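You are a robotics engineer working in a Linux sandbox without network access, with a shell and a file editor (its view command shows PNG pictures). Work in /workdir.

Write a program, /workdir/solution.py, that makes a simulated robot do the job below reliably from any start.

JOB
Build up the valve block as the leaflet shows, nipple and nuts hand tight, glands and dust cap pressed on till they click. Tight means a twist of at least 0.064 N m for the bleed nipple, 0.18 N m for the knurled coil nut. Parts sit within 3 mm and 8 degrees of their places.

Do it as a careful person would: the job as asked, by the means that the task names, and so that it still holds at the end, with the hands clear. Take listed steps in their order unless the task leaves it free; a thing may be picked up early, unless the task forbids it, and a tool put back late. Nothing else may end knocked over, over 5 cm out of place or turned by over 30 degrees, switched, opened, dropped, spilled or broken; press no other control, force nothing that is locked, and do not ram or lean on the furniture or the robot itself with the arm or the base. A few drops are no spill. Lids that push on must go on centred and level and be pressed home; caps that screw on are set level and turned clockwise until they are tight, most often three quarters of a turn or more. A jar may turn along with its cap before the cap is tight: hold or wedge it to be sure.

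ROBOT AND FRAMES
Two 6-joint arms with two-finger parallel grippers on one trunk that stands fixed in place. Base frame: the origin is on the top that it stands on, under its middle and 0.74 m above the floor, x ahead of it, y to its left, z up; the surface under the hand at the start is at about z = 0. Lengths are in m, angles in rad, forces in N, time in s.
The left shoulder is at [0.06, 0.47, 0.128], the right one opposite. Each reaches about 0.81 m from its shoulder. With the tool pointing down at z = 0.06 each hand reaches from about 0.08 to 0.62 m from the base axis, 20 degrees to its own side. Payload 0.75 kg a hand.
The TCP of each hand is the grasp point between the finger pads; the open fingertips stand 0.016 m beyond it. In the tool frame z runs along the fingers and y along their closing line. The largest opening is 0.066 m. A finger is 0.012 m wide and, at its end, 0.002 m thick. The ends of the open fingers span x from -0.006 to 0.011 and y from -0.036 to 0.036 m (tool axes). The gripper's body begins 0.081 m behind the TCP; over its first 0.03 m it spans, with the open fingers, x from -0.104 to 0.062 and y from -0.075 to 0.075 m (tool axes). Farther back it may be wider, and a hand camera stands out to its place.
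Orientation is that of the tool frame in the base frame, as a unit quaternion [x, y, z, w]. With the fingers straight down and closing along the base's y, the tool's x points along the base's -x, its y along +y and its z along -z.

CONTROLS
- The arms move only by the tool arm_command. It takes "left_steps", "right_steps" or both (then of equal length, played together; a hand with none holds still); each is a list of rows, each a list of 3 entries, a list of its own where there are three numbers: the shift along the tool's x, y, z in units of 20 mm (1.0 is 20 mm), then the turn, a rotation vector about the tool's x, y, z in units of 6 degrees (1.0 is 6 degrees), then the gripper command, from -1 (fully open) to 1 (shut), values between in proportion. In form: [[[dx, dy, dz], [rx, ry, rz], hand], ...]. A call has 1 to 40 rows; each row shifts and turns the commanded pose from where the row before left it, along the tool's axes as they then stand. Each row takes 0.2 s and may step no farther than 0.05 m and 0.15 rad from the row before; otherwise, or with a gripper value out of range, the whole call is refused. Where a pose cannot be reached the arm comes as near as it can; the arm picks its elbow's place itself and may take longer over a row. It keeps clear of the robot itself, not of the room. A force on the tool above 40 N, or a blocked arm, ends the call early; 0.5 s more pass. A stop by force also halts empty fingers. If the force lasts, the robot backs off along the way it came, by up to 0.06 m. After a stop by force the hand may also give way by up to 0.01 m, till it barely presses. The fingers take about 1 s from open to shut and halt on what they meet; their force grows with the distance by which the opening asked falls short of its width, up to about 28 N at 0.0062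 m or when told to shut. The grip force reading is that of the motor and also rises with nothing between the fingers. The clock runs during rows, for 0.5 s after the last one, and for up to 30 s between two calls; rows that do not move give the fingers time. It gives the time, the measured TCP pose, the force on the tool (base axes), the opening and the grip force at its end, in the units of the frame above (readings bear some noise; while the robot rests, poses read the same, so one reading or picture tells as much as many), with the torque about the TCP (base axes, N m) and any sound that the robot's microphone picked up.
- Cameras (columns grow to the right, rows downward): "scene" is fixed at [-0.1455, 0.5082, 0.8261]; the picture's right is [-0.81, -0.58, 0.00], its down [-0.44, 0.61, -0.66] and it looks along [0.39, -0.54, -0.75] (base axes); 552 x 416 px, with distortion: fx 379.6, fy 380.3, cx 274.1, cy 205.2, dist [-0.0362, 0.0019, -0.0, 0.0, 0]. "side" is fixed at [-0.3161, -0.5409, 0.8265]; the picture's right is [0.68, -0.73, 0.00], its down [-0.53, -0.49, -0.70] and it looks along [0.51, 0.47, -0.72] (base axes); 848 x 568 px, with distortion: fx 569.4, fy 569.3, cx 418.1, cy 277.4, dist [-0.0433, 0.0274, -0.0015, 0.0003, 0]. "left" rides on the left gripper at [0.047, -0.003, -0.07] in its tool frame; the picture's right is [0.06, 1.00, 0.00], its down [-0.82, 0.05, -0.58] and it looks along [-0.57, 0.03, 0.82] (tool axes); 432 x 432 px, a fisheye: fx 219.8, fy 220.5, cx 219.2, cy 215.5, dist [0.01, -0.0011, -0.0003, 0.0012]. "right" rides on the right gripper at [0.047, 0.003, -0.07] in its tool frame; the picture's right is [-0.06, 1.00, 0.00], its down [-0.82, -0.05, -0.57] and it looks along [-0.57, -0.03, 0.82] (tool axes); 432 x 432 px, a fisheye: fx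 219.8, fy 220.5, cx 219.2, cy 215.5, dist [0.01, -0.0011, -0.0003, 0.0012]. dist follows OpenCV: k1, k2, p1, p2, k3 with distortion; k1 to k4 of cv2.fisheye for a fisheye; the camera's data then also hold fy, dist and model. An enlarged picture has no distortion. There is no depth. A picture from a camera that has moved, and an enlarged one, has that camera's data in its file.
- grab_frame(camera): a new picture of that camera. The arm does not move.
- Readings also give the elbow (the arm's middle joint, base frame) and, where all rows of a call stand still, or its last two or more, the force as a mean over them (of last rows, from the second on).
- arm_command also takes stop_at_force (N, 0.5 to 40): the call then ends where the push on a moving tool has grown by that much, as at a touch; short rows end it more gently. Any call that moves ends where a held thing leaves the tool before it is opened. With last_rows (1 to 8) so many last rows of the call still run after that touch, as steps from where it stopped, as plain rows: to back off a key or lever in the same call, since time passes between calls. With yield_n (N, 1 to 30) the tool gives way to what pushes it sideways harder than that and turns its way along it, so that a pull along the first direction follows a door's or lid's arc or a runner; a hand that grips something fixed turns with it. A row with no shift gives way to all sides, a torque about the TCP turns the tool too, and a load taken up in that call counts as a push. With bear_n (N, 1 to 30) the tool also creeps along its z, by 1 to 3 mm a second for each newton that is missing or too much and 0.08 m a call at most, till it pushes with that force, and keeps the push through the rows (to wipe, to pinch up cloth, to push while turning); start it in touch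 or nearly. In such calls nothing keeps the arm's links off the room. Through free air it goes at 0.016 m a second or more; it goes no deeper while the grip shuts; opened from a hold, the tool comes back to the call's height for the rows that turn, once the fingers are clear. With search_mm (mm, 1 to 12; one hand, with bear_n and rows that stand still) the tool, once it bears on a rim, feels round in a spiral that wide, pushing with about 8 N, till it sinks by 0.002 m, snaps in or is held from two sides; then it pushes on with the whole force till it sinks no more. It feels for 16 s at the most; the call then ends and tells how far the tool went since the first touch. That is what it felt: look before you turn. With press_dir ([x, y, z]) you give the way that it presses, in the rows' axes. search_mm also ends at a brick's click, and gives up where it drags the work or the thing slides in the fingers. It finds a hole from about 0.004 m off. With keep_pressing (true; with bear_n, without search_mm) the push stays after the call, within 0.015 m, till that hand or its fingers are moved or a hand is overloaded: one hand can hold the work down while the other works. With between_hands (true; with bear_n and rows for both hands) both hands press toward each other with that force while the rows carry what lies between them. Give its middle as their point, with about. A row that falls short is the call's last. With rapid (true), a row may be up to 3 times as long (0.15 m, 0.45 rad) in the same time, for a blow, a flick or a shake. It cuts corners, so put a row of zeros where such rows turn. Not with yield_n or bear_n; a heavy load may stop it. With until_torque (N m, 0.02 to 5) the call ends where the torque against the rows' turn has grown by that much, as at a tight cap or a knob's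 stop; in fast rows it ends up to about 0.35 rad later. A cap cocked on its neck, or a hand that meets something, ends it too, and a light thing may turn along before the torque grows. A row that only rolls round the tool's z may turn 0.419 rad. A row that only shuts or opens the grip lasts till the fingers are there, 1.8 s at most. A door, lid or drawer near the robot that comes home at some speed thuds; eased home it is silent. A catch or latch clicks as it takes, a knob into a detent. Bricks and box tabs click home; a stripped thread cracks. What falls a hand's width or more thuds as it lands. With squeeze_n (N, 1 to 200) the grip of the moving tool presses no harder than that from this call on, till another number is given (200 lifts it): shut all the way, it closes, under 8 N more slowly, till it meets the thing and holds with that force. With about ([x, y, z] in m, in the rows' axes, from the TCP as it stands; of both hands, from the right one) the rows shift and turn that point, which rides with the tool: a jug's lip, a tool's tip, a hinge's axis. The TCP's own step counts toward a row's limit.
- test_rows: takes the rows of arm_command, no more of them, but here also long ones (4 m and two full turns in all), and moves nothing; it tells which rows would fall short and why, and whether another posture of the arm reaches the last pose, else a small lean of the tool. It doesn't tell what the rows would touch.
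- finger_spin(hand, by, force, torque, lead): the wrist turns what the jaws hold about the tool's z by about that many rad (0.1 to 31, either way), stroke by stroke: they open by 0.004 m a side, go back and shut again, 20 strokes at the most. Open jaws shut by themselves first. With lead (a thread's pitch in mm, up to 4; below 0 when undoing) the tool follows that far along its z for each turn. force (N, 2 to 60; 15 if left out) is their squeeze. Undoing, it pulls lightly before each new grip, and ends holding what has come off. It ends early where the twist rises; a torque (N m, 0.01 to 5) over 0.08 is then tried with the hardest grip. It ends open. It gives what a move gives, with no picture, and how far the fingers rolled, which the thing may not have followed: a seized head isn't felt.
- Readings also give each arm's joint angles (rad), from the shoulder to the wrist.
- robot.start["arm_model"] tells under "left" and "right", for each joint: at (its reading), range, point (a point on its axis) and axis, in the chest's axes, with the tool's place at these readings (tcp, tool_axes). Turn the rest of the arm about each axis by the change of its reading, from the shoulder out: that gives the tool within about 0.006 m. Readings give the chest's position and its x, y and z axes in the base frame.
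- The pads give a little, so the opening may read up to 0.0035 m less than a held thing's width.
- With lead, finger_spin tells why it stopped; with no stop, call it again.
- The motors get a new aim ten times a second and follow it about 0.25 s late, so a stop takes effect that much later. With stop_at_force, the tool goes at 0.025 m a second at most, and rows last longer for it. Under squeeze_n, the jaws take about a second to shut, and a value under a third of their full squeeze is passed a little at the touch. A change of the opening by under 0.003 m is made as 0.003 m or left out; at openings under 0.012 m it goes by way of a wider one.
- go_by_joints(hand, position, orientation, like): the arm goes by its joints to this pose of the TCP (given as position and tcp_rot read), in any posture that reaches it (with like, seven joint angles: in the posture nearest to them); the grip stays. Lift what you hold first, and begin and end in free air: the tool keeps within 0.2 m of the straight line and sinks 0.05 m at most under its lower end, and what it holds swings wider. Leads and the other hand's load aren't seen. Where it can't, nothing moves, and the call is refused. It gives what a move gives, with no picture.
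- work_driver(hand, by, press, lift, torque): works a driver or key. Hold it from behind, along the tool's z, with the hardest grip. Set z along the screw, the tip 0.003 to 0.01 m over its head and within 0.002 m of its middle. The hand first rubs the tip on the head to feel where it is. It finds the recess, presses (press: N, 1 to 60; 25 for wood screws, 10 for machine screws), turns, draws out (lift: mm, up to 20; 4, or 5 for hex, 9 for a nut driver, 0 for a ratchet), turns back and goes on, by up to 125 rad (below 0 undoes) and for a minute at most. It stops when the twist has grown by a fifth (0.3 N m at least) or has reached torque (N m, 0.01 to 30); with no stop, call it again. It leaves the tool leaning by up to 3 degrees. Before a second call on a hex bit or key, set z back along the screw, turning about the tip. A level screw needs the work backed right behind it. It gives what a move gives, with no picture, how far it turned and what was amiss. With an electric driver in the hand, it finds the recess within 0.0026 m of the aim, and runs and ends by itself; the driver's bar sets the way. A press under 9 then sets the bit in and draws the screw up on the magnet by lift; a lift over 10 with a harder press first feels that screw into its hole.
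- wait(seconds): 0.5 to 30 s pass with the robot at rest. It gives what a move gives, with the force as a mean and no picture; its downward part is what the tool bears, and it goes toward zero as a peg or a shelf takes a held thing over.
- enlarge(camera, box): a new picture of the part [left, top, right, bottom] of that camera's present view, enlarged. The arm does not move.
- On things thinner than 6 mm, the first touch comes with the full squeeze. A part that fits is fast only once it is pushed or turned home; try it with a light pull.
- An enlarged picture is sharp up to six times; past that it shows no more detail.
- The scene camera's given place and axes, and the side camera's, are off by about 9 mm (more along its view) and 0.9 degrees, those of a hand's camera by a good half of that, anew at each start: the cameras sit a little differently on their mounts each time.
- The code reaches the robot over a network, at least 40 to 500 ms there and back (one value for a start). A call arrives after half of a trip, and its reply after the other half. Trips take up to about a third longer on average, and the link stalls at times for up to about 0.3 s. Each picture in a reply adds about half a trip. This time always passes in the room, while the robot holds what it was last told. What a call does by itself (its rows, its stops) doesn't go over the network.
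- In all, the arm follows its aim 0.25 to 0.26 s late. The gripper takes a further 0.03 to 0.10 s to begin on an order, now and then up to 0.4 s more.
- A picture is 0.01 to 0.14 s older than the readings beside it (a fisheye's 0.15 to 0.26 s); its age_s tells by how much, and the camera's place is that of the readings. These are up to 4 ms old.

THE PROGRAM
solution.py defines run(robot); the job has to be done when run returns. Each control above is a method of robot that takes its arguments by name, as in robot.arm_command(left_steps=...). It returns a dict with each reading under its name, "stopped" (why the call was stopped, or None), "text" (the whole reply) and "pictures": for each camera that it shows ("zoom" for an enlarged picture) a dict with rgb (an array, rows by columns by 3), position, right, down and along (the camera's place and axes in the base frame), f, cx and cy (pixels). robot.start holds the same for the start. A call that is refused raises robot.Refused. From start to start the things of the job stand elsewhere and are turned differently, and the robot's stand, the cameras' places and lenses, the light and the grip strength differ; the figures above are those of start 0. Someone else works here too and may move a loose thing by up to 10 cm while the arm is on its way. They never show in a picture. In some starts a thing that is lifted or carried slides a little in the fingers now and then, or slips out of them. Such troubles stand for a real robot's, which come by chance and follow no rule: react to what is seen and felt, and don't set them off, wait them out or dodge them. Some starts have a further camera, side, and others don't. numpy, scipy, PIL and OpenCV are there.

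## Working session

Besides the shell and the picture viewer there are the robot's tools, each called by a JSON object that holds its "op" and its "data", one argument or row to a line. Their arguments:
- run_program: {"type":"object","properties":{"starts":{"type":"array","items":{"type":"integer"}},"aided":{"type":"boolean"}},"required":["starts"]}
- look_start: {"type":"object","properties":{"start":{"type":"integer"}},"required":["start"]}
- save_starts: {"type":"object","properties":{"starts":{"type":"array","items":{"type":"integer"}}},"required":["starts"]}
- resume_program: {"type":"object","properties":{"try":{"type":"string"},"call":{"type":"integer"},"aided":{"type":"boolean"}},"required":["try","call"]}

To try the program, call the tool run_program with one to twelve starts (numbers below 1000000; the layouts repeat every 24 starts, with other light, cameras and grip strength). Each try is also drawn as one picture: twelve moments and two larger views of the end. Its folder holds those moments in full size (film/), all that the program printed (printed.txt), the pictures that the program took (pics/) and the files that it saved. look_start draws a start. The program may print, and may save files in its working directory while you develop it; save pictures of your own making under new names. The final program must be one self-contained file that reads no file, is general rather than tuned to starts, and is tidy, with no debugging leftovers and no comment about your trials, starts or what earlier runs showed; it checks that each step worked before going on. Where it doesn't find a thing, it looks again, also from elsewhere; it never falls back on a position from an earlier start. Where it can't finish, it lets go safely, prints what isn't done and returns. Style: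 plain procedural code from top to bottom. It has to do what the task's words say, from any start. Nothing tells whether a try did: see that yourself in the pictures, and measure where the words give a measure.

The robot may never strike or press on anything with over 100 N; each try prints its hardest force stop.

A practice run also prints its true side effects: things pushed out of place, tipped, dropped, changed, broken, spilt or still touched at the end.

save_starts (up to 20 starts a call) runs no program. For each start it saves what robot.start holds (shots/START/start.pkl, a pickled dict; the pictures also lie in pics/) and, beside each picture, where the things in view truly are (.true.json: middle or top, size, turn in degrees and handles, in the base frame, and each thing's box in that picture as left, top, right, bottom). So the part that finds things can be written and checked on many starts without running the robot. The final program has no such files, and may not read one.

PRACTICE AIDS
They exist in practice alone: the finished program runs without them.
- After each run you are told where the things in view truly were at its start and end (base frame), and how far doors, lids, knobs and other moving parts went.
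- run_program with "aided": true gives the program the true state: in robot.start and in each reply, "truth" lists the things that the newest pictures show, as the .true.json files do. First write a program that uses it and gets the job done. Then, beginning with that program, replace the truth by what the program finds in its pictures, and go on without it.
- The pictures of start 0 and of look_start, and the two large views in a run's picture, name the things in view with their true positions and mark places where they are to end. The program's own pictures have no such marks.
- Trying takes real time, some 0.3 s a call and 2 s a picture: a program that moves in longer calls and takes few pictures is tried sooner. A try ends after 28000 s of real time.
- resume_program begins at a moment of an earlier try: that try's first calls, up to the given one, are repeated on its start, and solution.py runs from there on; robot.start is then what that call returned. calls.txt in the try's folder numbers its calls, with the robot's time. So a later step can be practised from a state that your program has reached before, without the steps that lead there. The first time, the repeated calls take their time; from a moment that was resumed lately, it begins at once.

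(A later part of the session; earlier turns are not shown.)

```bash
cd /workdir; cat src/c_vision.py src/d_room.py
```

```text
# ---------------------------------------------------------------- pictures

TABLE_COLOUR = np.array([88, 110, 135])


def colour_gains(picture):
    """Gives the factors that take out a camera's cast, from the table's blue in a picture."""
    pixels = cv2.GaussianBlur(picture['rgb'], (0, 0), 1.5)[10:150, 80:350].reshape(-1, 3) + 1.0
    pixels = pixels[pixels[:, 1] > 45]
    blueness = pixels[:, 2] / pixels[:, 0]
    gains = TABLE_COLOUR / np.median(pixels[blueness > np.percentile(blueness, 70)], axis=0)
    return np.float32(gains / gains[1] ** 0.3)


def camera_pose(picture):
    return frame(squared_up([picture['right'], picture['down'], picture['along']]), picture['position'])


def project(picture, points):
    """Gives the pixels of points that are given in the camera's frame."""
    middle = [picture['cx'], picture['cy']]
    if picture.get('model') == 'fisheye':
        off = np.hypot(points[:, 0], points[:, 1]) + 1e-12
        angle = np.arctan2(off, points[:, 2])
        bent = angle * np.polyval([*picture['dist'][3::-1], 1], angle ** 2)
        return points[:, :2] * (bent / off)[:, None] * [picture['f'], picture['fy']] + middle
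    return picture['f'] * points[:, :2] / np.maximum(points[:, 2:], 1e-4) + middle


def inside(picture, pixels, border=3):
    size = np.array(picture['rgb'].shape[1::-1])
    return ((pixels > border) & (pixels < size - 1 - border)).all(axis=-1)


def unhidden(picture, pixels):
    """Tells which pixels lie in the picture and beside the fingers."""
    seen = inside(picture, pixels)
    u, v = np.round(pixels[seen]).astype(int).T
    seen[seen] = picture['fingers'][v, u] == 0
    return seen


def finger_outline(gap):
    """Gives the corners of the finger on the tool's +y side, for jaws that are gap apart."""
    corners = [(9, 0, 16), (-2, 0, 16), (9, 2.5, 16), (-2, 2.5, 16), (14, 2, -10), (14, 14.5, -10),
               (-15, 3, -20), (-15, 18, -20), (18, 5, -45), (18, 28, -45), (-20, 5, -45), (-20, 28, -45)]
    return np.array(corners) * MM + [0, gap / 2, 0]


def photograph(robot, hand, box):
    """Takes an enlarged picture and adds the camera's true pose and a mask of the fingers to it."""
    arm = ARM[hand]
    picture = dict(robot.enlarge(camera=hand, box=[int(round(b)) for b in box])['pictures']['zoom'])
    arm['q'] = backward(hand, camera_pose(picture) @ inverse(arm['mount']), arm['q'])
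    glare = picture['rgb'].min(axis=2, keepdims=True) > 245
    picture['rgb'] = np.where(glare, 255, np.clip(picture['rgb'] * arm['gains'], 0, 255)).astype(np.uint8)
    picture['q'] = arm['q']
    picture['pose'] = true_tool(hand) @ true_mount(hand)
    picture['soft'] = cv2.GaussianBlur(np.sqrt(picture['rgb'].astype(np.float32)) * 16, (0, 0), 0.9)
    picture['fingers'] = np.zeros(picture['rgb'].shape[:2], np.uint8)
    for side in (1, -1):
        corners = finger_outline(arm['reply'][hand + '_opening']) * [1, side, 1]
        pixels = np.clip(project(picture, apply(inverse(true_mount(hand)), corners)), -9000, 9000)
        cv2.fillConvexPoly(picture['fingers'], cv2.convexHull(pixels.astype(np.int32)), 1)
    return picture


def photograph_around(robot, hand, points, margin):
    """Takes an enlarged picture that holds these points with a margin round them."""
    local = apply(inverse(true_tool(hand) @ true_mount(hand)), points)
    pixels = project(ARM[hand]['lens'], local)
    low, high = pixels.min(axis=0), pixels.max(axis=0)
    half = (high - low).max() / 2 + margin * ARM[hand]['lens']['f'] / np.linalg.norm(local, axis=1).mean()
    half = np.clip(half, 40, 150)
    middle = np.clip((low + high) / 2, half, np.array(ARM[hand]['lens']['rgb'].shape[1::-1]) - half)
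    return photograph(robot, hand, np.r_[middle - half, middle + half])


# An edge model is a function of the eye's place. It gives points on the edges that can be
# seen from there, with the edges' directions, in the thing's own frame.

def circle(x, y, z, radius, count=40):
    angle = np.arange(count) * 2 * np.pi / count
    return (np.c_[x + radius * np.cos(angle), y + radius * np.sin(angle), np.full(count, z)],
            np.c_[-np.sin(angle), np.cos(angle), np.zeros(count)])


UNIT_CIRCLE = circle(0, 0, 0, 1)[0]
CONNECTOR = np.array([(x, y, z) for x in (-7, 7) for y in (18, 28.8) for z in (20, 36)]) * MM


def segment(start, end, count=8):
    start, end = np.array(start, float), np.array(end, float)
    shares = (np.arange(count) + 0.5) / count
    return start + shares[:, None] * (end - start), np.tile((end - start) / np.linalg.norm(end - start), (count, 1))


def flanks(x, y, low, high, radius, eye, count=8):
    way = eye[:2] - [x, y]
    facing, spread = np.arctan2(way[1], way[0]), np.arccos(min(radius / np.linalg.norm(way), 1))
    return [segment([x + radius * np.cos(a), y + radius * np.sin(a), low],
                    [x + radius * np.cos(a), y + radius * np.sin(a), high], count)
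            for a in (facing + spread, facing - spread)]


def hidden(points, eye, posts):
    """Tells which points lie behind upright tubes (x, y, low, high, radius, bore)."""
    behind = np.zeros(len(points), bool)
    way = eye - points
    for x, y, low, high, radius, bore in posts:
        enter, leave = np.sort(np.clip((np.array([[low], [high]]) - points[:, 2]) / (way[:, 2] + 1e-12), 0, 1), axis=0)
        off = points[:, :2] - [x, y]
        nearest = np.clip(-(off * way[:, :2]).sum(1) / ((way[:, :2] ** 2).sum(1) + 1e-12), enter, leave)
        least, first, last = [np.linalg.norm(off + at[:, None] * way[:, :2], axis=1) for at in (nearest, enter, leave)]
        behind |= (leave > enter + 1e-4) & (least < radius) & (np.maximum(first, last) > bore)
    return behind


def visible(edges, eye, posts):
    points, directions = np.vstack([e[0] for e in edges]), np.vstack([e[1] for e in edges])
    seen = ~hidden(points, eye, posts)
    return points[seen], directions[seen]


def posts_of(kind, foot=(0, 0, 0), grown=-0.00015):
    outline = np.array(KINDS[kind]['outline']) * MM
    bores, heights = np.array(KINDS[kind].get('hole', [(0, 0)])).T * MM
    return [(foot[0], foot[1], foot[2] + a[1], foot[2] + b[1], min(a[0], b[0]) + grown,
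             np.interp([a[1], b[1]], heights, bores).max() - grown)
            for a, b in zip(outline, outline[1:]) if b[1] > a[1]]


def key_edges(kind, eye):
    """Gives the edges that show how a part is turned: the nipple's hexagon, the coil's connector and label."""
    if kind == 'coil':
        label = [rot_z(side * LABEL) @ np.array([(0, 0), (-19.1, -19.1), (9, 31)]) * MM for side in (-1, 1)]
        middle = CONNECTOR.mean(axis=0)
        box = [(a, b) for i, a in enumerate(CONNECTOR) for b in CONNECTOR[:i] if (a != b).sum() == 1
               and max(a[1], b[1]) > middle[1] and ((eye - a) * (a - middle) > 0)[a == b].any()]
        return [segment(a, b) for a, b in [*box, *[ends.T for ends in label]]]
    edges = []
    if kind == 'nipple':
        for facing in np.arange(6) * np.pi / 3:
            turn = rot_z(facing) * MM
            edges.append(segment(turn @ [7, -4, 20], turn @ [7, 4, 20], 6))
            edges.append(segment(turn @ [6.1, -3.5, 21], turn @ [6.1, 3.5, 21], 4))
            if (turn.T @ eye)[0] > 0.01 * MM:
                edges.append(segment(turn @ [7, -4, 9], turn @ [7, 4, 9], 6))
                edges += [segment(turn @ [7, y, 9], turn @ [7, y, 20], 4) for y in (-4.04, 4.04)]
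    return edges


def part_model(kind, sunk=-1.0, keyed=True):
    """Gives the edge model of a part that is hidden up to sunk over its foot."""
    outline = [c for c in KINDS[kind]['outline'] if kind != 'nipple' or not 6 < c[0] < 8]
    outline, rings = np.array(outline) * MM, np.array(KINDS[kind].get('hole', []) + KINDS[kind].get('rings', [])) * MM

    def model(eye):
        edges = [circle(0, 0, z, radius, 24 + int(radius / 0.0008)) for radius, z in [*outline, *rings]]
        for a, b in zip(outline, outline[1:]):
            if a[0] == b[0] and b[1] - a[1] > 0.003:
                edges += flanks(0, 0, a[1], b[1], a[0], eye, 3 + int((b[1] - a[1]) / 0.003))
        points, directions = visible(edges + (key_edges(kind, eye) if keyed else []), eye, posts_of(kind))
        return points[points[:, 2] > sunk], directions[points[:, 2] > sunk]
    return model


def block_model(eye):
    """Gives the edges of the block that the parts fitted so far leave in sight."""
    x, y = BLOCK_HALF
    corners = [(-x, -y, BLOCK_TOP), (x, -y, BLOCK_TOP), (x, y, BLOCK_TOP), (-x, y, BLOCK_TOP)]
    edges = [segment(corners[i - 1], corners[i], 40 if i % 2 else 24) for i in range(4)]
    edges += [circle(*bore, BLOCK_TOP, 0.0155) for bore in BORES] + [circle(*PORTS[0], BLOCK_TOP, 0.0056, 20)]
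    posts = []
    for tube in TUBES:
        edges += [circle(*tube, TUBE_TOP - 0.0002, 0.0055, 24)]
        edges += flanks(*tube, BLOCK_TOP + 0.005, TUBE_TOP - 0.003, 0.008, eye)
        posts.append((*tube, BLOCK_TOP, TUBE_TOP - 0.0007, 0.0077, 0))
    for kind, place in WORLD['fitted']:
        posts += posts_of(kind, (*place, KINDS[kind]['seat'] * MM), 0.001)
    return visible(edges, eye, posts)


def edge_normals(picture, pose, points, directions):
    pixels = project(picture, apply(pose, points))
    along = project(picture, apply(pose, points + 1e-4 * directions)) - pixels
    along /= np.linalg.norm(along, axis=1)[:, None] + 1e-12
    return pixels, np.c_[-along[:, 1], along[:, 0]]


def find_edges(picture, pixels, normals, reach):
    """Looks for an edge within reach across each pixel. Gives where it is and whether there is one."""
    steps = np.arange(-reach - 1, reach + 1.01, 0.5)
    along = np.c_[-normals[:, 1], normals[:, 0]]
    profile = 0
    for aside in (-1.5, 0, 1.5):
        grid = ((pixels + aside * along)[:, None] + steps[None, :, None] * normals[:, None]).astype(np.float32)
        profile = profile + cv2.remap(picture['soft'], grid[..., 0], grid[..., 1], cv2.INTER_LINEAR,
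                                      borderMode=cv2.BORDER_REPLICATE) / 3
    steps, slope = steps[1:-1], np.sqrt(((profile[:, 2:] - profile[:, :-2]) ** 2).mean(2))
    peaks = np.zeros_like(slope)
    peaks[:, 1:-1] = slope[:, 1:-1] * ((slope[:, 1:-1] >= slope[:, :-2]) & (slope[:, 1:-1] > slope[:, 2:]))
    liking = np.minimum(peaks, 25) ** 0.7 * np.exp(-0.5 * (steps / (0.6 * reach)) ** 2)
    best, rows = np.clip(liking.argmax(1), 1, len(steps) - 2), np.arange(len(pixels))
    a, b, c = slope[rows, best - 1], slope[rows, best], slope[rows, best + 1]
    offset = steps[best] + 0.25 * np.clip((a - c) / np.minimum(a - 2 * b + c, -1e-6), -1, 1)
    return pixels + offset[:, None] * normals, peaks[rows, best] > 2.5


def edge_maps(soft, full=8.0, spread=3):
    """Gives, for twelve directions across an edge, how clearly such an edge lies near each pixel."""
    across_x, across_y = cv2.Sobel(soft, cv2.CV_32F, 1, 0) / 8, cv2.Sobel(soft, cv2.CV_32F, 0, 1) / 8
    maps = []
    for angle in np.arange(12) * np.pi / 12:
        cos, sin = np.float32(np.cos(angle)), np.float32(np.sin(angle))
        across = np.linalg.norm(across_x * cos + across_y * sin, axis=2)
        along = np.linalg.norm(across_y * cos - across_x * sin, axis=2)
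        clear = cv2.dilate(np.clip((across - 2 * along) / full, 0, 1), np.ones((spread, spread)))
        maps.append(cv2.GaussianBlur(clear, (0, 0), 1.2))
    return maps


def edges_of(picture):
    if 'edges' not in picture:
        picture['edges'] = edge_maps(picture['soft'])
    return picture['edges']


def direction_bins(normals):
    return np.round(np.arctan2(normals[:, 1], normals[:, 0]) / np.pi * 12).astype(int) % 12


def best_shift(picture, pose, model, reach):
    """Slides the model's edges over the picture. Gives the shift in pixels at which they match best."""
    pixels, normals = edge_normals(picture, pose, *model(inverse(pose)[:3, 3]))
    seen = unhidden(picture, pixels)
    maps = [np.pad(m, reach) for m in edges_of(picture)]
    match = np.zeros((2 * reach + 1, 2 * reach + 1), np.float32)
    for (u, v), k in zip(np.round(pixels[seen]).astype(int), direction_bins(normals[seen])):
        match += maps[k][v:v + 2 * reach + 1, u:u + 2 * reach + 1]
    return np.array(np.unravel_index(match.argmax(), match.shape)[::-1]) - reach


def slid(picture, pose, model, reach, ways):
    """Moves a pose (in the camera's frame) along two of its own directions to the best match."""
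    for _ in range(2):
        middle = model(inverse(pose)[:3, 3])[0].mean(axis=0)
        pixels = project(picture, apply(pose, np.vstack([middle, middle + np.array(ways) * MM])))
        amounts = np.linalg.solve((pixels[1:] - pixels[0]).T, best_shift(picture, pose, model, reach))
        pose = pose @ upright(amounts @ np.array(ways) * MM)
        reach = min(reach, 12)
    return pose


def fit(picture, pose, model, doubt, reaches=(6, 4, 3, 2, 2), expected=None):
    """Fits a pose (in the camera's frame) to the edges. Gives it and the share of edges that agree.

    doubt tells how far the pose may lie from the expected one, along and about its own axes.
    """
    expected = pose if expected is None else expected
    prior = np.diag(1 / np.array(doubt) ** 2)
    share = 0.0
    for reach in reaches:
        points, directions = model(inverse(pose)[:3, 3])
        pixels, normals = edge_normals(picture, pose, points, directions)
        seen = unhidden(picture, pixels)
        if seen.sum() < 15:
            return pose, 0.0
        found, there = find_edges(picture, pixels[seen], normals[seen], reach)
        points, normals, found = points[seen][there], normals[seen][there], found[there]
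        for narrowing in (1, 1.5, 2, 2.5):
            misses = [((project(picture, apply(nudged(pose, change), points)) - found) * normals).sum(1)
                      for change in np.vstack([np.zeros(6), np.eye(6) * 1e-5])]
            jacobian = (np.array(misses[1:]) - misses[0]).T / 1e-5
            weights = 1 / (1 + (misses[0] / max(0.5, reach * 0.4 / narrowing)) ** 2) ** 2
            away = inverse(expected) @ pose
            pull = jacobian.T @ (weights * misses[0]) + prior @ np.r_[away[:3, 3], rotvec(away[:3, :3])]
            pose = nudged(pose, -np.linalg.solve(jacobian.T @ (jacobian * weights[:, None]) + prior, pull))
        share = (np.abs(misses[0]) < 1.0).sum() / seen.sum()
    return pose, share


def silhouette(picture, kind, pose):
    """Gives the pixels that a part covers at this pose in the camera's frame."""
    def filled(pieces):
        mask = np.zeros_like(picture['fingers'])
        for points in pieces:
            pixels = np.clip(project(picture, apply(pose, points)) * 16, -99999, 99999).astype(np.int32)
            cv2.fillConvexPoly(mask, cv2.convexHull(pixels), 1, shift=4)
        return mask

    def rims(name):
        return [UNIT_CIRCLE * radius * MM + [0, 0, height * MM] for radius, height in KINDS[kind].get(name, [(0, 0)])]

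    body = filled([np.vstack(pair) for pair in zip(rims('outline'), rims('outline')[1:])] + [CONNECTOR] * (kind == 'coil'))
    return body > filled(rims('hole')[:1]) & filled(rims('hole')[-1:])


def least(cost, count, step):
    """Gives the count values near zero at which cost is least."""
    values = np.zeros(count)
    for size in (step, -step / 3):
        simplex = values + np.vstack([np.zeros(count), np.eye(count) * size])
        values = minimize(cost, values, method='Nelder-Mead', options=dict(initial_simplex=simplex, xatol=0.03, fatol=1)).x
    return values


def top_view(picture, layer, height, corner, size, step):
    """Redraws a layer of the picture as seen from straight above, true for things at this height."""
    x, y = np.meshgrid(corner[0] + np.arange(size[0]) * step, corner[1] + np.arange(size[1]) * step)
    local = apply(inverse(picture['pose']), np.c_[x.ravel(), y.ravel(), np.full(x.size, height)])
    grid = project(picture, local).astype(np.float32).reshape(*x.shape, 2)
    return cv2.remap(layer, grid[..., 0], grid[..., 1], cv2.INTER_LINEAR)


# ---------------------------------------------------------------- keeping clear

MAST = (np.array([0, 0, 0.087]), np.array([-0.163, 0, 0.571]))
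CARRY = 0.128       # a thing or fingertip at this height passes over everything on the table


def box_points(xs, ys, zs, step=14):
    grid = np.meshgrid(*[np.linspace(a, b, int((b - a) / step) + 2) for a, b in (xs, ys)], zs)
    return np.stack(grid, axis=-1).reshape(-1, 3) * MM


BODY = np.vstack([box_points((-28, 28), (-75, 75), (-72, -111)), box_points((-106, -42), (-24, 24), (-88, -150)),
                  box_points((42, 63), (-20, 20), (-56, -95)), box_points((-35, 35), (-35, 35), (-150, -210), 30)])


def hand_points(gap):
    corners = finger_outline(gap)
    finger = np.vstack([corners] + [corners[a] + (corners[b] - corners[a]) * share for share in (0.25, 0.5, 0.75)
                                    for a, b in ((2, 5), (3, 7), (5, 9), (7, 11), (2, 3), (5, 7), (2, 7))])
    return np.vstack([finger, finger * [1, -1, 1], BODY])


def cylinders_of(kind, pose):
    """Gives upright cylinders (x, y, top, radius) that together hold a part at this pose."""
    corners = np.array(KINDS[kind]['outline'] + [(30, 20), (30, 36)] * (kind == 'coil')) * MM
    if abs(pose[2, 2]) < 0.99:
        corners = np.vstack([corners, (corners[1:] + corners[:-1]) / 2])
    middles = apply(pose, corners[:, 1:] * [0, 0, 1])
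    return [(x, y, z + radius * np.sin(tilt_of(pose)), radius + MM) for (x, y, z), radius in zip(middles, corners[:, 0])]


def lowest_of(kind, pose):
    radii, heights = np.array(KINDS[kind]['outline']).T * MM
    return (pose[2, 3] + heights * pose[2, 2] - radii * np.sin(tilt_of(pose))).min()


def standing_things(leave_out=(), skip=None):
    """Gives all that stands on the table or the block as cylinders (x, y, top, radius)."""
    things = [(0, 0, 0.045, 0.047), (0, 0, 0.1, 0.036)]
    for hand in HANDS:
        things += [(*ARM[hand]['shoulder'][:2], 0.02, 0.105), (*ARM[hand]['shoulder'][:2], 0.16, 0.055)]
    things += WORLD['racks']
    for part in WORLD['parts']:
        if part is not skip:
            things += cylinders_of(part['kind'], part['pose'])
    if 'block' in WORLD:
        posts = [(*tube, 0, TUBE_TOP, 0.008, 0) for tube in TUBES]
        for kind, place in WORLD['fitted']:
            posts += posts_of(kind, (*place, size_of(kind, 'seat')), 0.001)
        things += [(*apply(WORLD['block'], [x, y, 0])[:2], high, radius)
                   for x, y, _, high, radius, _ in posts if (x, y) not in leave_out]
    return np.array(things)


def distance_to(points, things):
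    near = things[(things[:, 2] > points[:, 2].min() - 0.03)
                  & (np.linalg.norm(things[:, :2] - points[:, :2].mean(axis=0), axis=1) < things[:, 3] + 0.2)]
    low = points[points[:, 2] < 0.19]
    aside = np.hypot(low[:, None, 0] - near[:, 0], low[:, None, 1] - near[:, 1]) - near[:, 3]
    return np.maximum(aside, low[:, None, 2] - near[:, 2]).min(initial=1.0)


def distance_to_block(points):
    x, y, z = apply(inverse(WORLD['block']), points).T
    return min(np.max([abs(x) - BLOCK_HALF[0], abs(y) - BLOCK_HALF[1], z - BLOCK_TOP], axis=0).min(),
               np.max([abs(x) - 0.117, abs(y) - 0.043, z - 0.009], axis=0).min())


def distance_to_leaflet(points):
    x, y, z = apply(inverse(WORLD['block'] @ WORLD['leaflet']), points).T
    return np.max([0.89 * (0.45 * z - y) - 0.005, abs(x) - 0.22, z - 0.29], axis=0).min()


def clearance(points, things, over_block=False):
    """Gives how near the hand's points come to the things, the mast, the table, the block and the leaflet."""
    body, way = points[-len(BODY):], MAST[1] - MAST[0]
    along = np.clip((points - MAST[0]) @ way / (way @ way), 0, 1)
    rooms = [distance_to(points, things), body[:, 2].min(),
             np.linalg.norm(points - MAST[0] - along[:, None] * way, axis=1).min() - 0.026]
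    if 'block' in WORLD:
        rooms += [distance_to_block(body if over_block else points), distance_to_leaflet(points)]
    return min(rooms)


def discomfort(room):
    """Turns a clearance into a cost that is nil from 25 mm on and steep under 5 mm."""
    return max(0, 0.025 - room) / 0.025 + max(0, 0.005 - room) / 0.001


def travel(robot, hand, goal, hanging=0.0, opening=None):
    """Moves up, across and down to goal by the clearest of a few ways. hanging: a load's depth under the tips."""
    arm = ARM[hand]
    if arm['unsure']:
        go(robot, hand, within_reach(hand, shifted(true_tool(hand), [0, 0, 0.02])))
        fix_aim(robot, hand)
    here, things = true_tool(hand), standing_things()
    points = hand_points(max(arm['reply'][hand + '_opening'], opening or 0))

    def raised(pose):
        return within_reach(hand, shifted(pose, [0, 0, max(0, CARRY + hanging - apply(pose, points)[:, 2].min())]))

    corners = [arm['q'], joints_for(hand, raised(here), arm['q']), joints_for(hand, raised(goal))]
    corners.append(joints_for(hand, goal, corners[2]))
    a, b = true_tool(hand, corners[1]), true_tool(hand, corners[2])
    detours = [[]]
    for x in (0.2, 0.25):
        for y in (0.1, 0.22):
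            for share in (0, 0.5, 1):
                place = [x, y * arm['side'], max(a[2, 3], b[2, 3])]
                roll = roll_of(hand, a) + share * (roll_of(hand, b) - roll_of(hand, a))
                detours.append([joints_for(hand, frame(tool_axes(bearing(hand, place) + roll), place))])
    best = None
    for detour in detours:
        stops = [corners[1], *detour, corners[2]]
        across = [q for start, end in zip(stops, stops[1:]) for q in straight(hand, start, end)]
        rooms = [clearance(apply(true_tool(hand, q), points), things) for q in across]
        shortfall = min(0.008, rooms[0], rooms[-1]) - min(rooms)
        if best is None or shortfall < best[0]:
            best = shortfall, across
        if shortfall < 0.002:
            break
    way = straight(hand, corners[0], corners[1], 0.015) if np.abs(corners[1] - corners[0]).max() > 0.01 else []
    way += best[1]
    if np.abs(corners[3] - corners[2]).max() > 0.001:
        way += straight(hand, corners[2], corners[3], 0.02)
    follow(robot, hand, way, opening=opening)


def viewpoint(hand, spot, height, aside, liked=None):
    """Gives a clear tool pose whose camera looks down on spot from this height and so far from aside."""
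    things, points = standing_things(), hand_points(FULLY_OPEN)
    heading = bearing(hand, spot)
    roll = roll_of(hand, true_tool(hand)) if liked is None else wrap(liked - heading)
    choices = []
    for yaw in heading + np.r_[roll, np.arange(-2.7, 2.71, 0.3)]:
        axes = tool_axes(yaw)
        eye = np.r_[np.asarray(spot)[:2], 0] + rot_z(yaw) @ [-aside, 0, height]
        wanted = frame(axes, eye - axes @ ARM[hand]['mount'][:3, 3])
        pose = within_reach(hand, wanted)
        cramped = reach_left(hand, pose) < 0 or np.linalg.norm(pose[:2, 3] - ARM[hand]['shoulder'][:2]) < 0.15
        cost = discomfort(clearance(apply(pose, points), things)) + 30 * np.linalg.norm(pose[:3, 3] - wanted[:3, 3])
        choices.append((cost + 0.2 * abs(roll_of(hand, pose) - roll) + 50 * cramped, pose))
    return min(choices, key=lambda choice: choice[0])[1]


def park(robot, hand):
    place = [0.24, 0.41 * ARM[hand]['side'], 0.27]
    roll = np.clip(roll_of(hand, true_tool(hand)), -1, 1)
    travel(robot, hand, frame(tool_axes(bearing(hand, place) + roll), place))


def make_way(robot, hand):
    """Takes the other hand aside before this one works."""
    if WORLD.get('busy') not in (None, hand):
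        park(robot, WORLD['busy'])
    WORLD['busy'] = hand
```

```bash
cd /workdir; cat src/e_block.py src/f_parts.py src/f_rest.py
```

```text
# ---------------------------------------------------------------- the block and the calibration

FREE = (0.1, 0.1, 0.1, 1, 1, 1)
LEVEL = [(1, 0, 0), (0, 1, 0)]


def block_corners():
    return apply(WORLD['block'], [(x * BLOCK_HALF[0], y * BLOCK_HALF[1], BLOCK_TOP) for x in (-1, 1) for y in (-1, 1)])


def search_block(picture):
    """Looks for the block anywhere in the picture. Gives its pose in the camera's frame and the agreement."""
    step, corner, size, rim = 0.002, (-0.05, -0.25), 250, 60
    view = top_view(picture, picture['soft'], BLOCK_TOP, corner, (size, size), step)
    maps = [np.pad(m, rim) for m in edge_maps(view, 12.0, 4)]
    points, directions = block_model(np.array([0, 0, 1.0]))
    flat = points[:, 2] < BLOCK_TOP + MM
    guesses = []
    for yaw in np.radians(np.arange(0, 360, 4)):
        cells = np.round((points[flat] @ rot_z(yaw).T)[:, :2] / step).astype(int) + rim
        bins = direction_bins(directions[flat] @ rot_z(yaw + np.pi / 2).T)
        match = sum(maps[k][v:v + size, u:u + size] for (u, v), k in zip(cells, bins))
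        v, u = np.unravel_index(match.argmax(), match.shape)
        guesses.append((match.max(), upright([corner[0] + u * step, corner[1] + v * step, 0], yaw)))
    guesses.sort(key=lambda guess: -guess[0])
    fits = [fit(picture, inverse(picture['pose']) @ pose, block_model, FREE, (12, 10, 8, 6, 4, 3, 2, 2))
            for _, pose in guesses[:8]]
    return max(fits, key=lambda result: result[1])


def calibrate():
    """Finds the block's pose, the joints' offsets and the cameras' seats that explain all views of the block."""
    doubt = np.r_[1, 1, 10, ([0.03, 0.01, 0.01, 0.06, 0.03, 0.04] + [0.006] * 3 + [0.008] * 3) * 2]
    middle = upright([0, 0, 0.06])

    def misfit(values):
        WORLD['block'] = upright([values[0], values[1], 0], values[2])
        ARM['left']['error'], ARM['right']['error'] = values[3:15], values[15:]
        gaps = [pose_gap(true_tool(hand, q) @ true_mount(hand) @ seen @ middle, WORLD['block'] @ middle)
                for hand, q, seen in WORLD['views']]
        gaps = np.array(gaps) / ([0.0003] * 3 + [0.0025] * 3)
        return np.r_[values / doubt, gaps.ravel()]

    values = np.r_[WORLD['block'][:2, 3], yaw_of(WORLD['block']), ARM['left']['error'], ARM['right']['error']]
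    for _ in range(3):
        now = misfit(values)
        jacobian = np.array([misfit(values + change) - now for change in np.eye(27) * 1e-6]).T / 1e-6
        values = values - np.linalg.lstsq(jacobian, now, rcond=None)[0]
    return np.abs(misfit(values)[27:]).reshape(-1, 6).max(axis=1)


def view_block(robot, hand, anywhere):
    """Photographs the block and calibrates anew. Tells whether the block was seen."""
    if anywhere:
        picture = photograph(robot, hand, [65, 0, 365, 300])
        seen, share = search_block(picture)
    else:
        picture = photograph_around(robot, hand, block_corners(), 0.015)
        seen = slid(picture, inverse(picture['pose']) @ WORLD['block'], block_model, 50, LEVEL)
        seen, share = fit(picture, seen, block_model, FREE, (10, 8, 6, 4, 3, 2, 2))
    if share < 0.65:
        return False
    if not WORLD['views']:
        WORLD['block'] = picture['pose'] @ seen
    WORLD['views'].append((hand, picture['q'], seen))
    misfits = calibrate()
    if misfits.max() > 6 and len(misfits) > 2:
        del WORLD['views'][misfits.argmax()]
        calibrate()
    return True


def calibrate_hand(robot, hand):
    make_way(robot, hand)
    side = ARM[hand]['side']
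    for x, y in ((0.2, 0.05), (0.25, 0.08), (0.17, 0.1), (0.3, 0.1), (0.22, 0.15)):
        travel(robot, hand, frame(tool_axes(0), [x, y * side, 0.23]))
        if view_block(robot, hand, True):
            break
    else:
        raise Trouble('the valve block was not found')
    middle = apply(WORLD['block'], [0, 0, 0.06])
    heading = bearing(hand, middle)
    things, points = standing_things(), hand_points(FULLY_OPEN)
    for roll, inward, sideways in ((2.4, 0.15, 0), (1.6, 0.55, 0), (0.8, 0.25, 0.4), (0, 0.05, 0), (-0.5, 0.5, 0),
                                   (-1.2, 0.2, -0.3), (-2.3, 0.2, 0.1), (-1.5, 0.45, 0.3), (0.3, 0.3, -0.3)):
        lean = rot(rot_z(heading) @ [sideways * -side, -inward, 0])
        for outward in np.arange(0, 0.08, 0.01):
            axes = lean @ tool_axes(heading + roll * side)
            pose = within_reach(hand, frame(axes, middle + axes @ [-0.02, 0, -0.115] + [outward, 0, outward / 3]))
            if clearance(apply(pose, points), things) > 0.025:
                travel(robot, hand, pose)
                view_block(robot, hand, False)
                break
    if sum(view[0] == hand for view in WORLD['views']) < 5:
        raise Trouble('the %s camera could not be calibrated on the block' % hand)


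# ---------------------------------------------------------------- finding the parts

STANDING = (0.02, 0.02, 0.002, 0.003, 0.003, 0.15)
RACK_TOP = 0.0305
TABLE = (np.array([-0.13, -0.48]), (400, 640))      # the corner and the size in cells of the area that is searched
CELL = 0.0015

# The face that shows from above: its inner and outer radius and its height in mm, its colour and
# the least match that counts. The parts that are easiest to tell come first.
FACES = {'gland': (6.4, 18.5, 17, 'red', 0.55), 'seal': (9.2, 13.5, 5, 'green', 0.5),
         'coil': (9, 18.3, 40, 'black', 0.5), 'cap': (0, 6.8, 13, 'orange', 0.4),
         'nut': (0, 12.3, 22, 'brass', 0.72), 'piston': (6, 14.3, 18, 'brass', 0.5),
         'plunger': (0, 4.6, 46, 'steel', 0.5), 'nipple': (3.5, 7.2, 21, 'brass', 0.3)}


def extent(kind, pose):
    radius, height = np.max(KINDS[kind]['outline'], axis=0) * MM
    radius = 0.03 if kind == 'coil' else radius
    return apply(pose, np.vstack([circle(0, 0, z, radius, 12)[0] for z in (0, height)]))


def edge_match(picture, pose, edges):
    """Gives how clearly the picture shows these edges of a thing at this pose in the camera's frame."""
    pixels, normals = edge_normals(picture, pose, *edges)
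    there = unhidden(picture, pixels)
    maps = edges_of(picture)
    return sum(maps[k][v, u] for (u, v), k in zip(np.round(pixels[there]).astype(int), direction_bins(normals[there])))


def turn_match(picture, kind, seen):
    """Gives how well a nipple's hexagon, or a coil's connector and label, match at this pose in the camera's frame."""
    eye = inverse(seen)[:3, 3]
    edges = visible(key_edges(kind, eye), eye, posts_of(kind))
    if kind == 'nipple':
        return edge_match(picture, seen, edges)
    wall = np.vstack([circle(0, 0, z, 0.019, 72)[0] for z in (0.012, 0.02, 0.028)])
    wall = wall[(wall[:, :2] @ eye[:2] > 0.019 * 0.028)]
    label = wall[wall[:, 1] < -0.019 * np.cos(LABEL)]
    yellow = share_of(picture, 'yellow', apply(picture['pose'] @ seen, label))
    grey = share_of(picture, 'grey', apply(picture['pose'] @ seen, circle(0, 0.024, 0.036, 0.003, 8)[0]))
    return edge_match(picture, seen, edges) / max(24, len(edges[0])) ** 0.5 / 5 * (0.4 + 0.6 * grey) + 2 * (yellow - 0.3) * len(label) / (len(wall) + 20)


def best_turn(picture, kind, seen, trust=0.0):
    """Turns a nipple or a coil about its axis to where it matches best. trust favours the given turn."""
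    turns = np.radians(np.arange(-30, 30, 2) if kind == 'nipple' else np.arange(0, 360, 1.5))
    matches = [turn_match(picture, kind, seen @ upright([0, 0, 0], turn)) for turn in turns]
    return seen @ upright([0, 0, 0], turns[np.argmax(matches + trust * np.exp(-(wrap(turns) / 0.2) ** 2))])


def sunk_of(kind, pose):
    """Gives how far a part is hidden in its rack."""
    racked = kind in ('plunger', 'nipple') and tilt_of(pose) < 0.1 and abs(pose[2, 3] - size_of(kind, 'rest')) < 0.004
    return RACK_TOP - MM - pose[2, 3] if racked else -1.0


def measure(picture, kind, foot, yaw, reach):
    """Fits a standing part near foot. Gives its pose and the share of its edges that agree."""
    sunk = sunk_of(kind, upright(foot))
    seen = inverse(picture['pose']) @ upright(foot, yaw)
    seen = slid(picture, seen, part_model(kind, sunk, False), reach, LEVEL)
    seen, share = fit(picture, seen, part_model(kind, sunk, False), STANDING, (5, 3, 2, 2))
    if kind in ('nipple', 'coil'):
        seen = slid(picture, best_turn(picture, kind, seen), part_model(kind, sunk), 12, LEVEL)
        seen, share = fit(picture, seen, part_model(kind, sunk), STANDING, (4, 3, 2, 2))
    return picture['pose'] @ seen, share


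def colours_of(picture):
    """Sorts the pixels by the colours that occur on the table."""
    if 'colours' not in picture:
        hue, depth, light = cv2.split(cv2.cvtColor(cv2.GaussianBlur(picture['rgb'], (0, 0), 0.7), cv2.COLOR_RGB2HSV))
        blue = (hue > 95) & (hue < 120) & (depth > 45)
        usual_depth, usual_light = (np.median(layer[blue]) if blue.any() else 70 for layer in (depth, light))
        dull = np.where((hue > 85) & (hue < 135), depth < 0.6 * usual_depth, depth < 60)
        picture['colours'] = dict(
            dull=dull, bare=blue & ~dull & (light > 0.6 * usual_light),
            blue=blue, red=((hue < 8) | (hue > 172)) & (depth > 70), green=(hue > 50) & (hue < 88) & (depth > 70),
            orange=(hue > 7) & (hue < 16) & (depth > 150), black=(light < 120) & (depth < 60) | (light < 35),
            brass=(hue > 14) & (hue < 40) & (depth > 40) | (light > 235) & (depth < 50),
            steel=(depth < 50) & (light > 80), grey=depth < 55, yellow=(hue > 14) & (hue < 42) & (depth > 80),
            wood=(hue > 10) & (hue < 24) & (depth > 70))
    return picture['colours']


def face_match(picture, kind, foot_height):
    """Gives for each cell of the table how well the picture shows the top face of such a part there."""
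    inner, outer, height = np.array(FACES[kind][:3]) * MM
    where = (foot_height + height, TABLE[0], TABLE[1], CELL)
    layers = np.dstack([colours_of(picture)[FACES[kind][3]], picture['fingers'] == 0]).astype(np.float32)
    colour, seen = cv2.split(top_view(picture, layers, *where))
    view = top_view(picture, picture['soft'], *where)
    slope = (cv2.Sobel(view, cv2.CV_32F, 1, 0) + 1j * cv2.Sobel(view, cv2.CV_32F, 0, 1)) / 8
    edges = (slope ** 2).sum(axis=2) / ((np.abs(slope) ** 2).sum(axis=2) + 60)
    x, y = np.meshgrid(*[np.arange(-15, 16) * CELL] * 2)
    radius, across = np.hypot(x, y), np.exp(2j * np.arctan2(y, x))
    face = (radius >= inner) & (radius <= outer)
    rims = sum(np.exp(-((radius - rim) / CELL) ** 2) for rim in (inner, outer) if rim)
    rims = rims / rims.sum() * across
    roundness = cv2.filter2D(edges.real, -1, rims.real) + cv2.filter2D(edges.imag, -1, rims.imag)
    seen = cv2.filter2D(seen, -1, face / face.sum()) > 0.95
    return np.where(seen, np.maximum(roundness, 0) * cv2.filter2D(colour, -1, face / face.sum()), -1)


def share_of(picture, colour, points):
    """Gives the share of these points that show in this colour."""
    pixels = project(picture, apply(inverse(picture['pose']), points.reshape(-1, 3)))
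    u, v = np.round(pixels[unhidden(picture, pixels)]).astype(int).T
    return colours_of(picture)[colour][v, u].sum() / max(len(u), 1)


def open_table(place):
    """Tells whether a place lies beside the block and the leaflet."""
    local = apply(inverse(WORLD['block']), place)
    x, y, _ = apply(inverse(WORLD['leaflet']), local)
    return (abs(local[0]) > 0.119 or abs(local[1]) > 0.052) and (abs(x) > 0.21 or y < 0)


def missing_of(kind):
    """Gives how many parts of this kind are neither fitted nor known to lie somewhere."""
    kinds = [part['kind'] for part in WORLD['parts']] + [fitted for fitted, _ in WORLD['fitted']]
    return len(KINDS[kind]['places']) - kinds.count(kind)


def find_standing(pictures, kind, earlier):
    """Adds the standing parts of this kind to the loose parts. earlier: where parts stood when last looked for."""
    rest = size_of(kind, 'rest')
    matches = np.array([face_match(picture, kind, rest) for picture in pictures])
    nearby = np.array([cv2.dilate(match, np.ones((3, 3))) for match in matches])
    second, best = np.sort(nearby, axis=0)[-2:]
    both = (2 * best + np.where(second < 0, 0.6 * best, second)) / 3 + 0.1 * matches.max(axis=0)
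    peaks = np.argwhere((both == cv2.dilate(both, np.ones((15, 15)))) & (both > FACES[kind][4]))
    for v, u in sorted(peaks, key=lambda peak: -both[tuple(peak)]):
        foot = np.r_[TABLE[0] + np.array([u, v]) * CELL, rest]
        clearest = [pictures[i] for i in np.argsort(-nearby[:, v, u])[:2]]
        taken = any(np.linalg.norm(foot[:2] - part['pose'][:2, 3]) < 0.02 for part in WORLD['parts'])
        racked = max(share_of(picture, 'wood', circle(*foot[:2], RACK_TOP, 0.017)[0]) for picture in clearest) > 0.45
        if not missing_of(kind) or taken or not open_table(foot) or rest and not racked:
            continue
        pose, share = max((measure(picture, kind, foot, 0.0, 4) for picture in clearest), key=lambda result: result[1])
        note('candidate', kind=kind, foot=foot, match=both[v, u], share=share)
        foot = np.r_[pose[:2, 3], rest]
        new = earlier is not None and all(np.linalg.norm(foot - other) > 0.008 for other in earlier)
        if share > (0.62 if new and kind in ('nipple', 'plunger') else 0.35):
            WORLD['parts'].append(dict(kind=kind, pose=upright(foot, yaw_of(pose)), ground=0.0, fell=new and not rest))
            if rest:
                WORLD['racks'].append((*pose[:2, 3], RACK_TOP, 0.036))


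def find_leaflet(pictures):
    """Finds the leaflet's lower edge: a long strip behind the block in which no picture shows the table."""
    corner, size, step = np.array([-0.35, -0.6]), (250, 300), 0.004
    layers = [np.dstack([p['fingers'] == 0, colours_of(p)['blue'] & (p['fingers'] == 0)]) for p in pictures]
    seen, bare = cv2.split(np.max([top_view(picture, layer.astype(np.float32), 0, corner, size, step)
                                   for picture, layer in zip(pictures, layers)], axis=0))
    cells = np.stack(np.meshgrid(np.arange(size[0]), np.arange(size[1]), 0), axis=-1)[:, :, 0] * step + [*corner, 0]
    x, y, _ = np.moveaxis(apply(inverse(WORLD['block']), cells), -1, 0)
    behind = (abs(x) < 0.2) & (y > 0.1) & (y < 0.35)
    guesses = []
    for yaw in yaw_of(WORLD['block']) + np.radians(np.arange(-36, 37, 2)):
        x, y, _ = np.moveaxis((cells[:121, :121] - cells[60, 60]) @ rot_z(yaw), -1, 0)
        paper = (abs(x) < 0.21) & (y > 0) & (y < 0.03)
        rim = (abs(x) < 0.23) & (y > -0.02) & (y < 0.03) & ~paper
        match = cv2.filter2D(seen - 2 * bare, -1, paper / paper.sum() - rim / rim.sum()) * behind
        guesses.append((match.max(), upright(cells[np.unravel_index(match.argmax(), match.shape)], yaw)))
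    match, pose = max(guesses, key=lambda guess: guess[0])
    note('leaflet', match=match, pose=inverse(WORLD['block']) @ pose)
    if match > 1:
        WORLD['leaflet'] = inverse(WORLD['block']) @ pose


# ---------------------------------------------------------------- parts that have fallen

# The colours that a part shows if not just that of its face, and the tilts in degrees at which it may rest.
SHOWS = {'piston': ('yellow', 'dull'), 'coil': ('yellow', 'dull'), 'plunger': ('dull',), 'nipple': ('yellow',), 'nut': ('yellow',)}
TILTS = {'piston': (0, 90, 105, 180), 'gland': (0, 30, 60, 90, 145, 180), 'seal': (0, 30)}
GROUNDS = (0.0, RACK_TOP, BLOCK_TOP)


def middle_of(kind, pose):
    return apply(pose, [0, 0, height_of(kind) / 2])


def lying(kind, axes, spot, ground):
    """Gives the pose in which a part with these axes rests on the ground with its middle over spot."""
    pose = frame(axes, [0, 0, 0])
    return frame(axes, np.r_[spot[:2] - middle_of(kind, pose)[:2], ground - lowest_of(kind, pose)])


def snapped(kind, pose, ground):
    """Gives the pose in which a part rests on the ground if this one is nearly that, else this one."""
    changes = np.radians(TILTS.get(kind, (0, 90, 180))) - tilt_of(pose)
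    change, hinge = min(changes, key=abs), np.cross([0, 0, 1], pose[:3, 2])
    if abs(change) > (0.25 if change == changes[0] else 0.12) or abs(lowest_of(kind, pose) - ground) > 0.006:
        return pose
    return lying(kind, rot(hinge * change / (np.linalg.norm(hinge) + 1e-9)) @ pose[:3, :3], middle_of(kind, pose), ground)


def known_pixels(picture):
    """Gives the pixels that the fingers, the standing parts and the fitted parts cover."""
    things = [(part['kind'], part['pose']) for part in WORLD['parts'] if not part.get('fell')]
    things += [(kind, WORLD['block'] @ upright([*place, size_of(kind, 'seat')])) for kind, place in WORLD['fitted']]
    covered = picture['fingers'] > 0
    for kind, pose in things:
        covered |= silhouette(picture, kind, inverse(picture['pose']) @ pose)
    return cv2.dilate(covered.astype(np.uint8), np.ones((7, 7))) > 0


def likeness(picture, kind):
    """Gives for each pixel whether its colour speaks for this part (1) or shows the table or the block (-1)."""
    colours = colours_of(picture)
    own = np.any([colours[name] for name in SHOWS.get(kind, [FACES[kind][3]])], axis=0)
    top = np.zeros_like(picture['fingers'])
    pixels = np.clip(project(picture, apply(inverse(picture['pose']), block_corners())), -9000, 9000)
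    cv2.fillConvexPoly(top, cv2.convexHull(pixels.astype(np.int32)), 1)
    top = colours['steel'] & (top > 0)
    cases = [known_pixels(picture), top & ~colours['yellow'], own, colours['bare']]
    return np.select(cases, [0, -1 * (kind not in ('piston', 'plunger')), 1, -1]).astype(np.float32)


def stencil(picture, kind, pose):
    """Gives weights for the pixels that a part covers, and opposite ones for those just round it."""
    covered = silhouette(picture, kind, inverse(picture['pose']) @ pose).astype(np.uint8)
    around = cv2.dilate(covered, np.ones((13, 13))) - covered
    return sum(mask * np.float32(weight / max(cv2.countNonZero(mask), 1)) for mask, weight in ((covered, 0.5), (around, -0.5)))


def best_spot(pictures, layers, kind, pose):
    """Slides a part over its ground to where its outline fits its colours best. Gives the match and the pose."""
    middle, match = middle_of(kind, pose), 0
    for picture, layer in zip(pictures, layers):
        anchor = np.clip(project(picture, apply(inverse(picture['pose']), [middle]))[0], 0, len(layer) - 1).astype(int)
        sums = cv2.filter2D(layer, -1, stencil(picture, kind, pose), anchor=anchor.tolist(), borderType=cv2.BORDER_CONSTANT)
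        match = match + top_view(picture, sums, middle[2], middle[:2] - 25 * MM, (51, 51), MM)
    v, u = np.unravel_index(match.argmax(), match.shape)
    return match.max(), shifted(pose, np.array([u - 25, v - 25, 0]) * MM)


def best_rest(pictures, kind, spot, ground):
    """Finds how a part lies near spot. Gives its pose and how well its colours and its edges match."""
    layers, model = [likeness(picture, kind) for picture in pictures], part_model(kind, keyed=kind == 'coil')
    half = upright([0, 0, height_of(kind) / 2])

    def colours(pose):
        return np.mean([np.vdot(layer, stencil(picture, kind, pose)) for picture, layer in zip(pictures, layers)])

    def edges(pose):
        return np.mean([fit(picture, inverse(picture['pose']) @ pose, model, [0.0006] * 3 + [0.02] * 3, (5, 3, 2))[1]
                        for picture in pictures])

    def keyed(pose):
        turn = np.mean([turn_match(picture, kind, inverse(picture['pose']) @ pose) for picture in pictures]) if kind == 'coil' else 0
        return colours(pose) + 0.15 * turn

    def refined(pose):
        def moved(values):
            return nudged(pose @ half, np.r_[values[:3] * MM, values[3:] * 0.06, 0]) @ inverse(half)
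        for _ in range(1 + (kind == 'coil')):
            if kind == 'coil':
                pose = max((pose @ upright([0, 0, 0], turn) for turn in np.radians(np.arange(0, 360, 8))), key=keyed)
            pose = moved(least(lambda values: 10 * values @ values - 1e4 * colours(moved(values)), 5, 1.5))
        return snapped(kind, pose, ground)

    guesses = []
    for tilt in np.radians(TILTS.get(kind, (0, 90, 180))):
        rests = [lying(kind, rot_z(yaw) @ rot([0, tilt, 0]), spot, ground) for yaw in (YAWS if np.sin(tilt) > 0.1 else [0])]
        matches, poses = zip(*[best_spot(pictures, layers, kind, pose) for pose in rests])
        peaks = [i for i in np.argsort(matches)[::-1] if matches[i - 1] <= matches[i] >= matches[(i + 1) % len(matches)]]
        guesses += [poses[i] for i in peaks[:4]]
    if kind == 'coil':
        guesses += [turned(pose, middle_of(kind, pose), np.pi) for pose in guesses if abs(pose[2, 2]) < 0.1]
    results = [(pose, keyed(pose), edges(pose)) for pose in [*map(refined, guesses), *guesses[:kind != 'coil']]]
    note('rests', kind=kind, results=results)
    return max(results, key=lambda result: result[1] + 0.6 * result[2] + 0.04 * (tilt_of(result[0]) < 0.2))


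def stray_colours(pictures, kind):
    """Gives for each ground and each cell how much of this kind's colours shows there that no known part explains."""
    radius = np.sqrt(size_of(kind, 'width') * max(height_of(kind), 0.015) / np.pi)
    off = np.hypot(*np.meshgrid(*[np.arange(-15, 16) * 2 * CELL] * 2)) - radius
    disc, ring = off < 0, (off > 0.01) & (off < 0.022)
    blob = np.float32(disc / disc.sum() - 0.8 * ring / ring.sum())
    layers = [np.maximum(likeness(picture, kind), 0) for picture in pictures]
    layers = [np.where(known_pixels(picture), cv2.morphologyEx(layer, cv2.MORPH_CLOSE, np.ones((27, 27))), layer)
              for picture, layer in zip(pictures, layers)]
    maps = []
    for ground in GROUNDS:
        views = [top_view(picture, layer, ground + radius / 2, TABLE[0], np.array(TABLE[1]) // 2, 2 * CELL)
                 for picture, layer in zip(pictures, layers)]
        second, best = np.sort([cv2.filter2D(view, -1, blob).clip(0) for view in views], axis=0)[-2:]
        maps.append(0.4 * best + 0.6 * second)
    return np.array(maps)


def find_fallen(pictures, kind):
    """Adds a part of this kind to the loose parts where its colours have newly turned up."""
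    new = stray_colours(pictures, kind) - [cv2.dilate(layer, np.ones((3, 3))) for layer in WORLD['usual'][kind]]
    peaks = np.argwhere((new == [cv2.dilate(layer, np.ones((9, 9))) for layer in new]) & (new > 0.12))
    spots = np.c_[TABLE[0] + peaks[:, :0:-1] * 2 * CELL, np.array(GROUNDS)[peaks[:, 0]]]
    doubts = 0.05 * (peaks[:, 0] == 1) + 0.3 * (spots[:, 0] < -0.06) + np.linalg.norm(spots - WORLD['lost'], axis=1) / 2
    for i in np.argsort(doubts - new[tuple(peaks.T)]):
        (level, v, u), spot = peaks[i], spots[i]
        x, y, _ = np.abs(apply(inverse(WORLD['block']), spot))
        on_block = x < BLOCK_HALF[0] and y < BLOCK_HALF[1]
        on_rack = any(np.linalg.norm(spot[:2] - rack[:2]) < 0.035 for rack in WORLD['racks'])
        taken = [part['pose'][:2, 3] for part in WORLD['parts'] if part['kind'] == kind and part.get('fell')]
        fresh = all(np.linalg.norm(spot[:2] - other) > 0.025 for other in taken + WORLD['decoys'])
        if fresh and (not on_block, on_rack, on_block)[level]:
            note('stray', kind=kind, spot=spot, match=new[level, v, u])
            WORLD['parts'].append(dict(kind=kind, pose=upright(spot), ground=spot[2], fell=True))
            return


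def examine(robot, hand, part):
    """Looks from three sides at a part that may have fallen, and notes how it lies."""
    kind, middle = part['kind'], middle_of(part['kind'], part['pose'])
    make_way(robot, hand)
    pictures = []
    for roll in np.copysign(2, roll_of(hand, true_tool(hand))) * np.array([1, 0, -1]):
        travel(robot, hand, viewpoint(hand, middle, 0.213 + part['ground'], 0.075, bearing(hand, middle) + roll), opening=FULLY_OPEN)
        pictures.append(photograph_around(robot, hand, middle[None], 0.055))
        note('close', kind=kind, picture=pictures[-1], hand=hand, middle=middle, ground=part['ground'])
    fix_aim(robot, hand)
    part['pose'], colours, edges = best_rest(pictures, kind, middle, part['ground'])
    note('rest', kind=kind, pose=part['pose'], colours=colours, edges=edges)
    if edges < 0.3 or colours < 0.15:
        WORLD['decoys'].append(middle[:2])
        raise Trouble('it is not where it seemed to lie')


def survey_pictures(robot, hand, aside):
    """Photographs the table on this hand's side from six places, all moved by aside."""
    make_way(robot, hand)
    side, middle = ARM[hand]['side'], WORLD['block'][0, 3]
    pictures = []
    for y, x in ((0.12, 0.14), (0.12, 0), (0.13, -0.13), (0.27, -0.13), (0.3, -0.03), (0.29, 0.14)):
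        spot = [middle + x + aside[0], (y + aside[1]) * side]
        travel(robot, hand, viewpoint(hand, spot, 0.31, 0.03, 0.0), opening=FULLY_OPEN)
        pictures.append(photograph(robot, hand, [100, 0, 340, 240]))
        note('survey', picture=pictures[-1], hand=hand)
    return pictures


def find_all(pictures):
    """Notes anew where the loose parts are. One that has changed its place may also have fallen over."""
    earlier, WORLD['parts'] = [part['pose'][:3, 3] for part in WORLD['parts'] if not part.get('fell')], []
    for kind in FACES:
        find_standing(pictures, kind, earlier if 'usual' in WORLD else None)
    if 'usual' not in WORLD:
        WORLD['usual'] = {kind: stray_colours(pictures, kind) for kind in KINDS}
        return
    for kind in KINDS:
        for _ in range(missing_of(kind)):
            find_fallen(pictures, kind)


def survey(robot, attempt):
    """Looks over the whole table with both hands, from other places at later attempts."""
    aside = 0.05 * min(attempt, 1) * np.array([np.cos(2.4 * attempt), np.sin(2.4 * attempt)])
    hands = sorted(HANDS, key=lambda hand: hand != WORLD['busy'])
    pictures = [picture for hand in hands for picture in survey_pictures(robot, hand, aside)]
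    if 'usual' not in WORLD:
        find_leaflet(pictures)
    find_all(pictures)
    note('found', parts=[dict(p) for p in WORLD['parts']])
```

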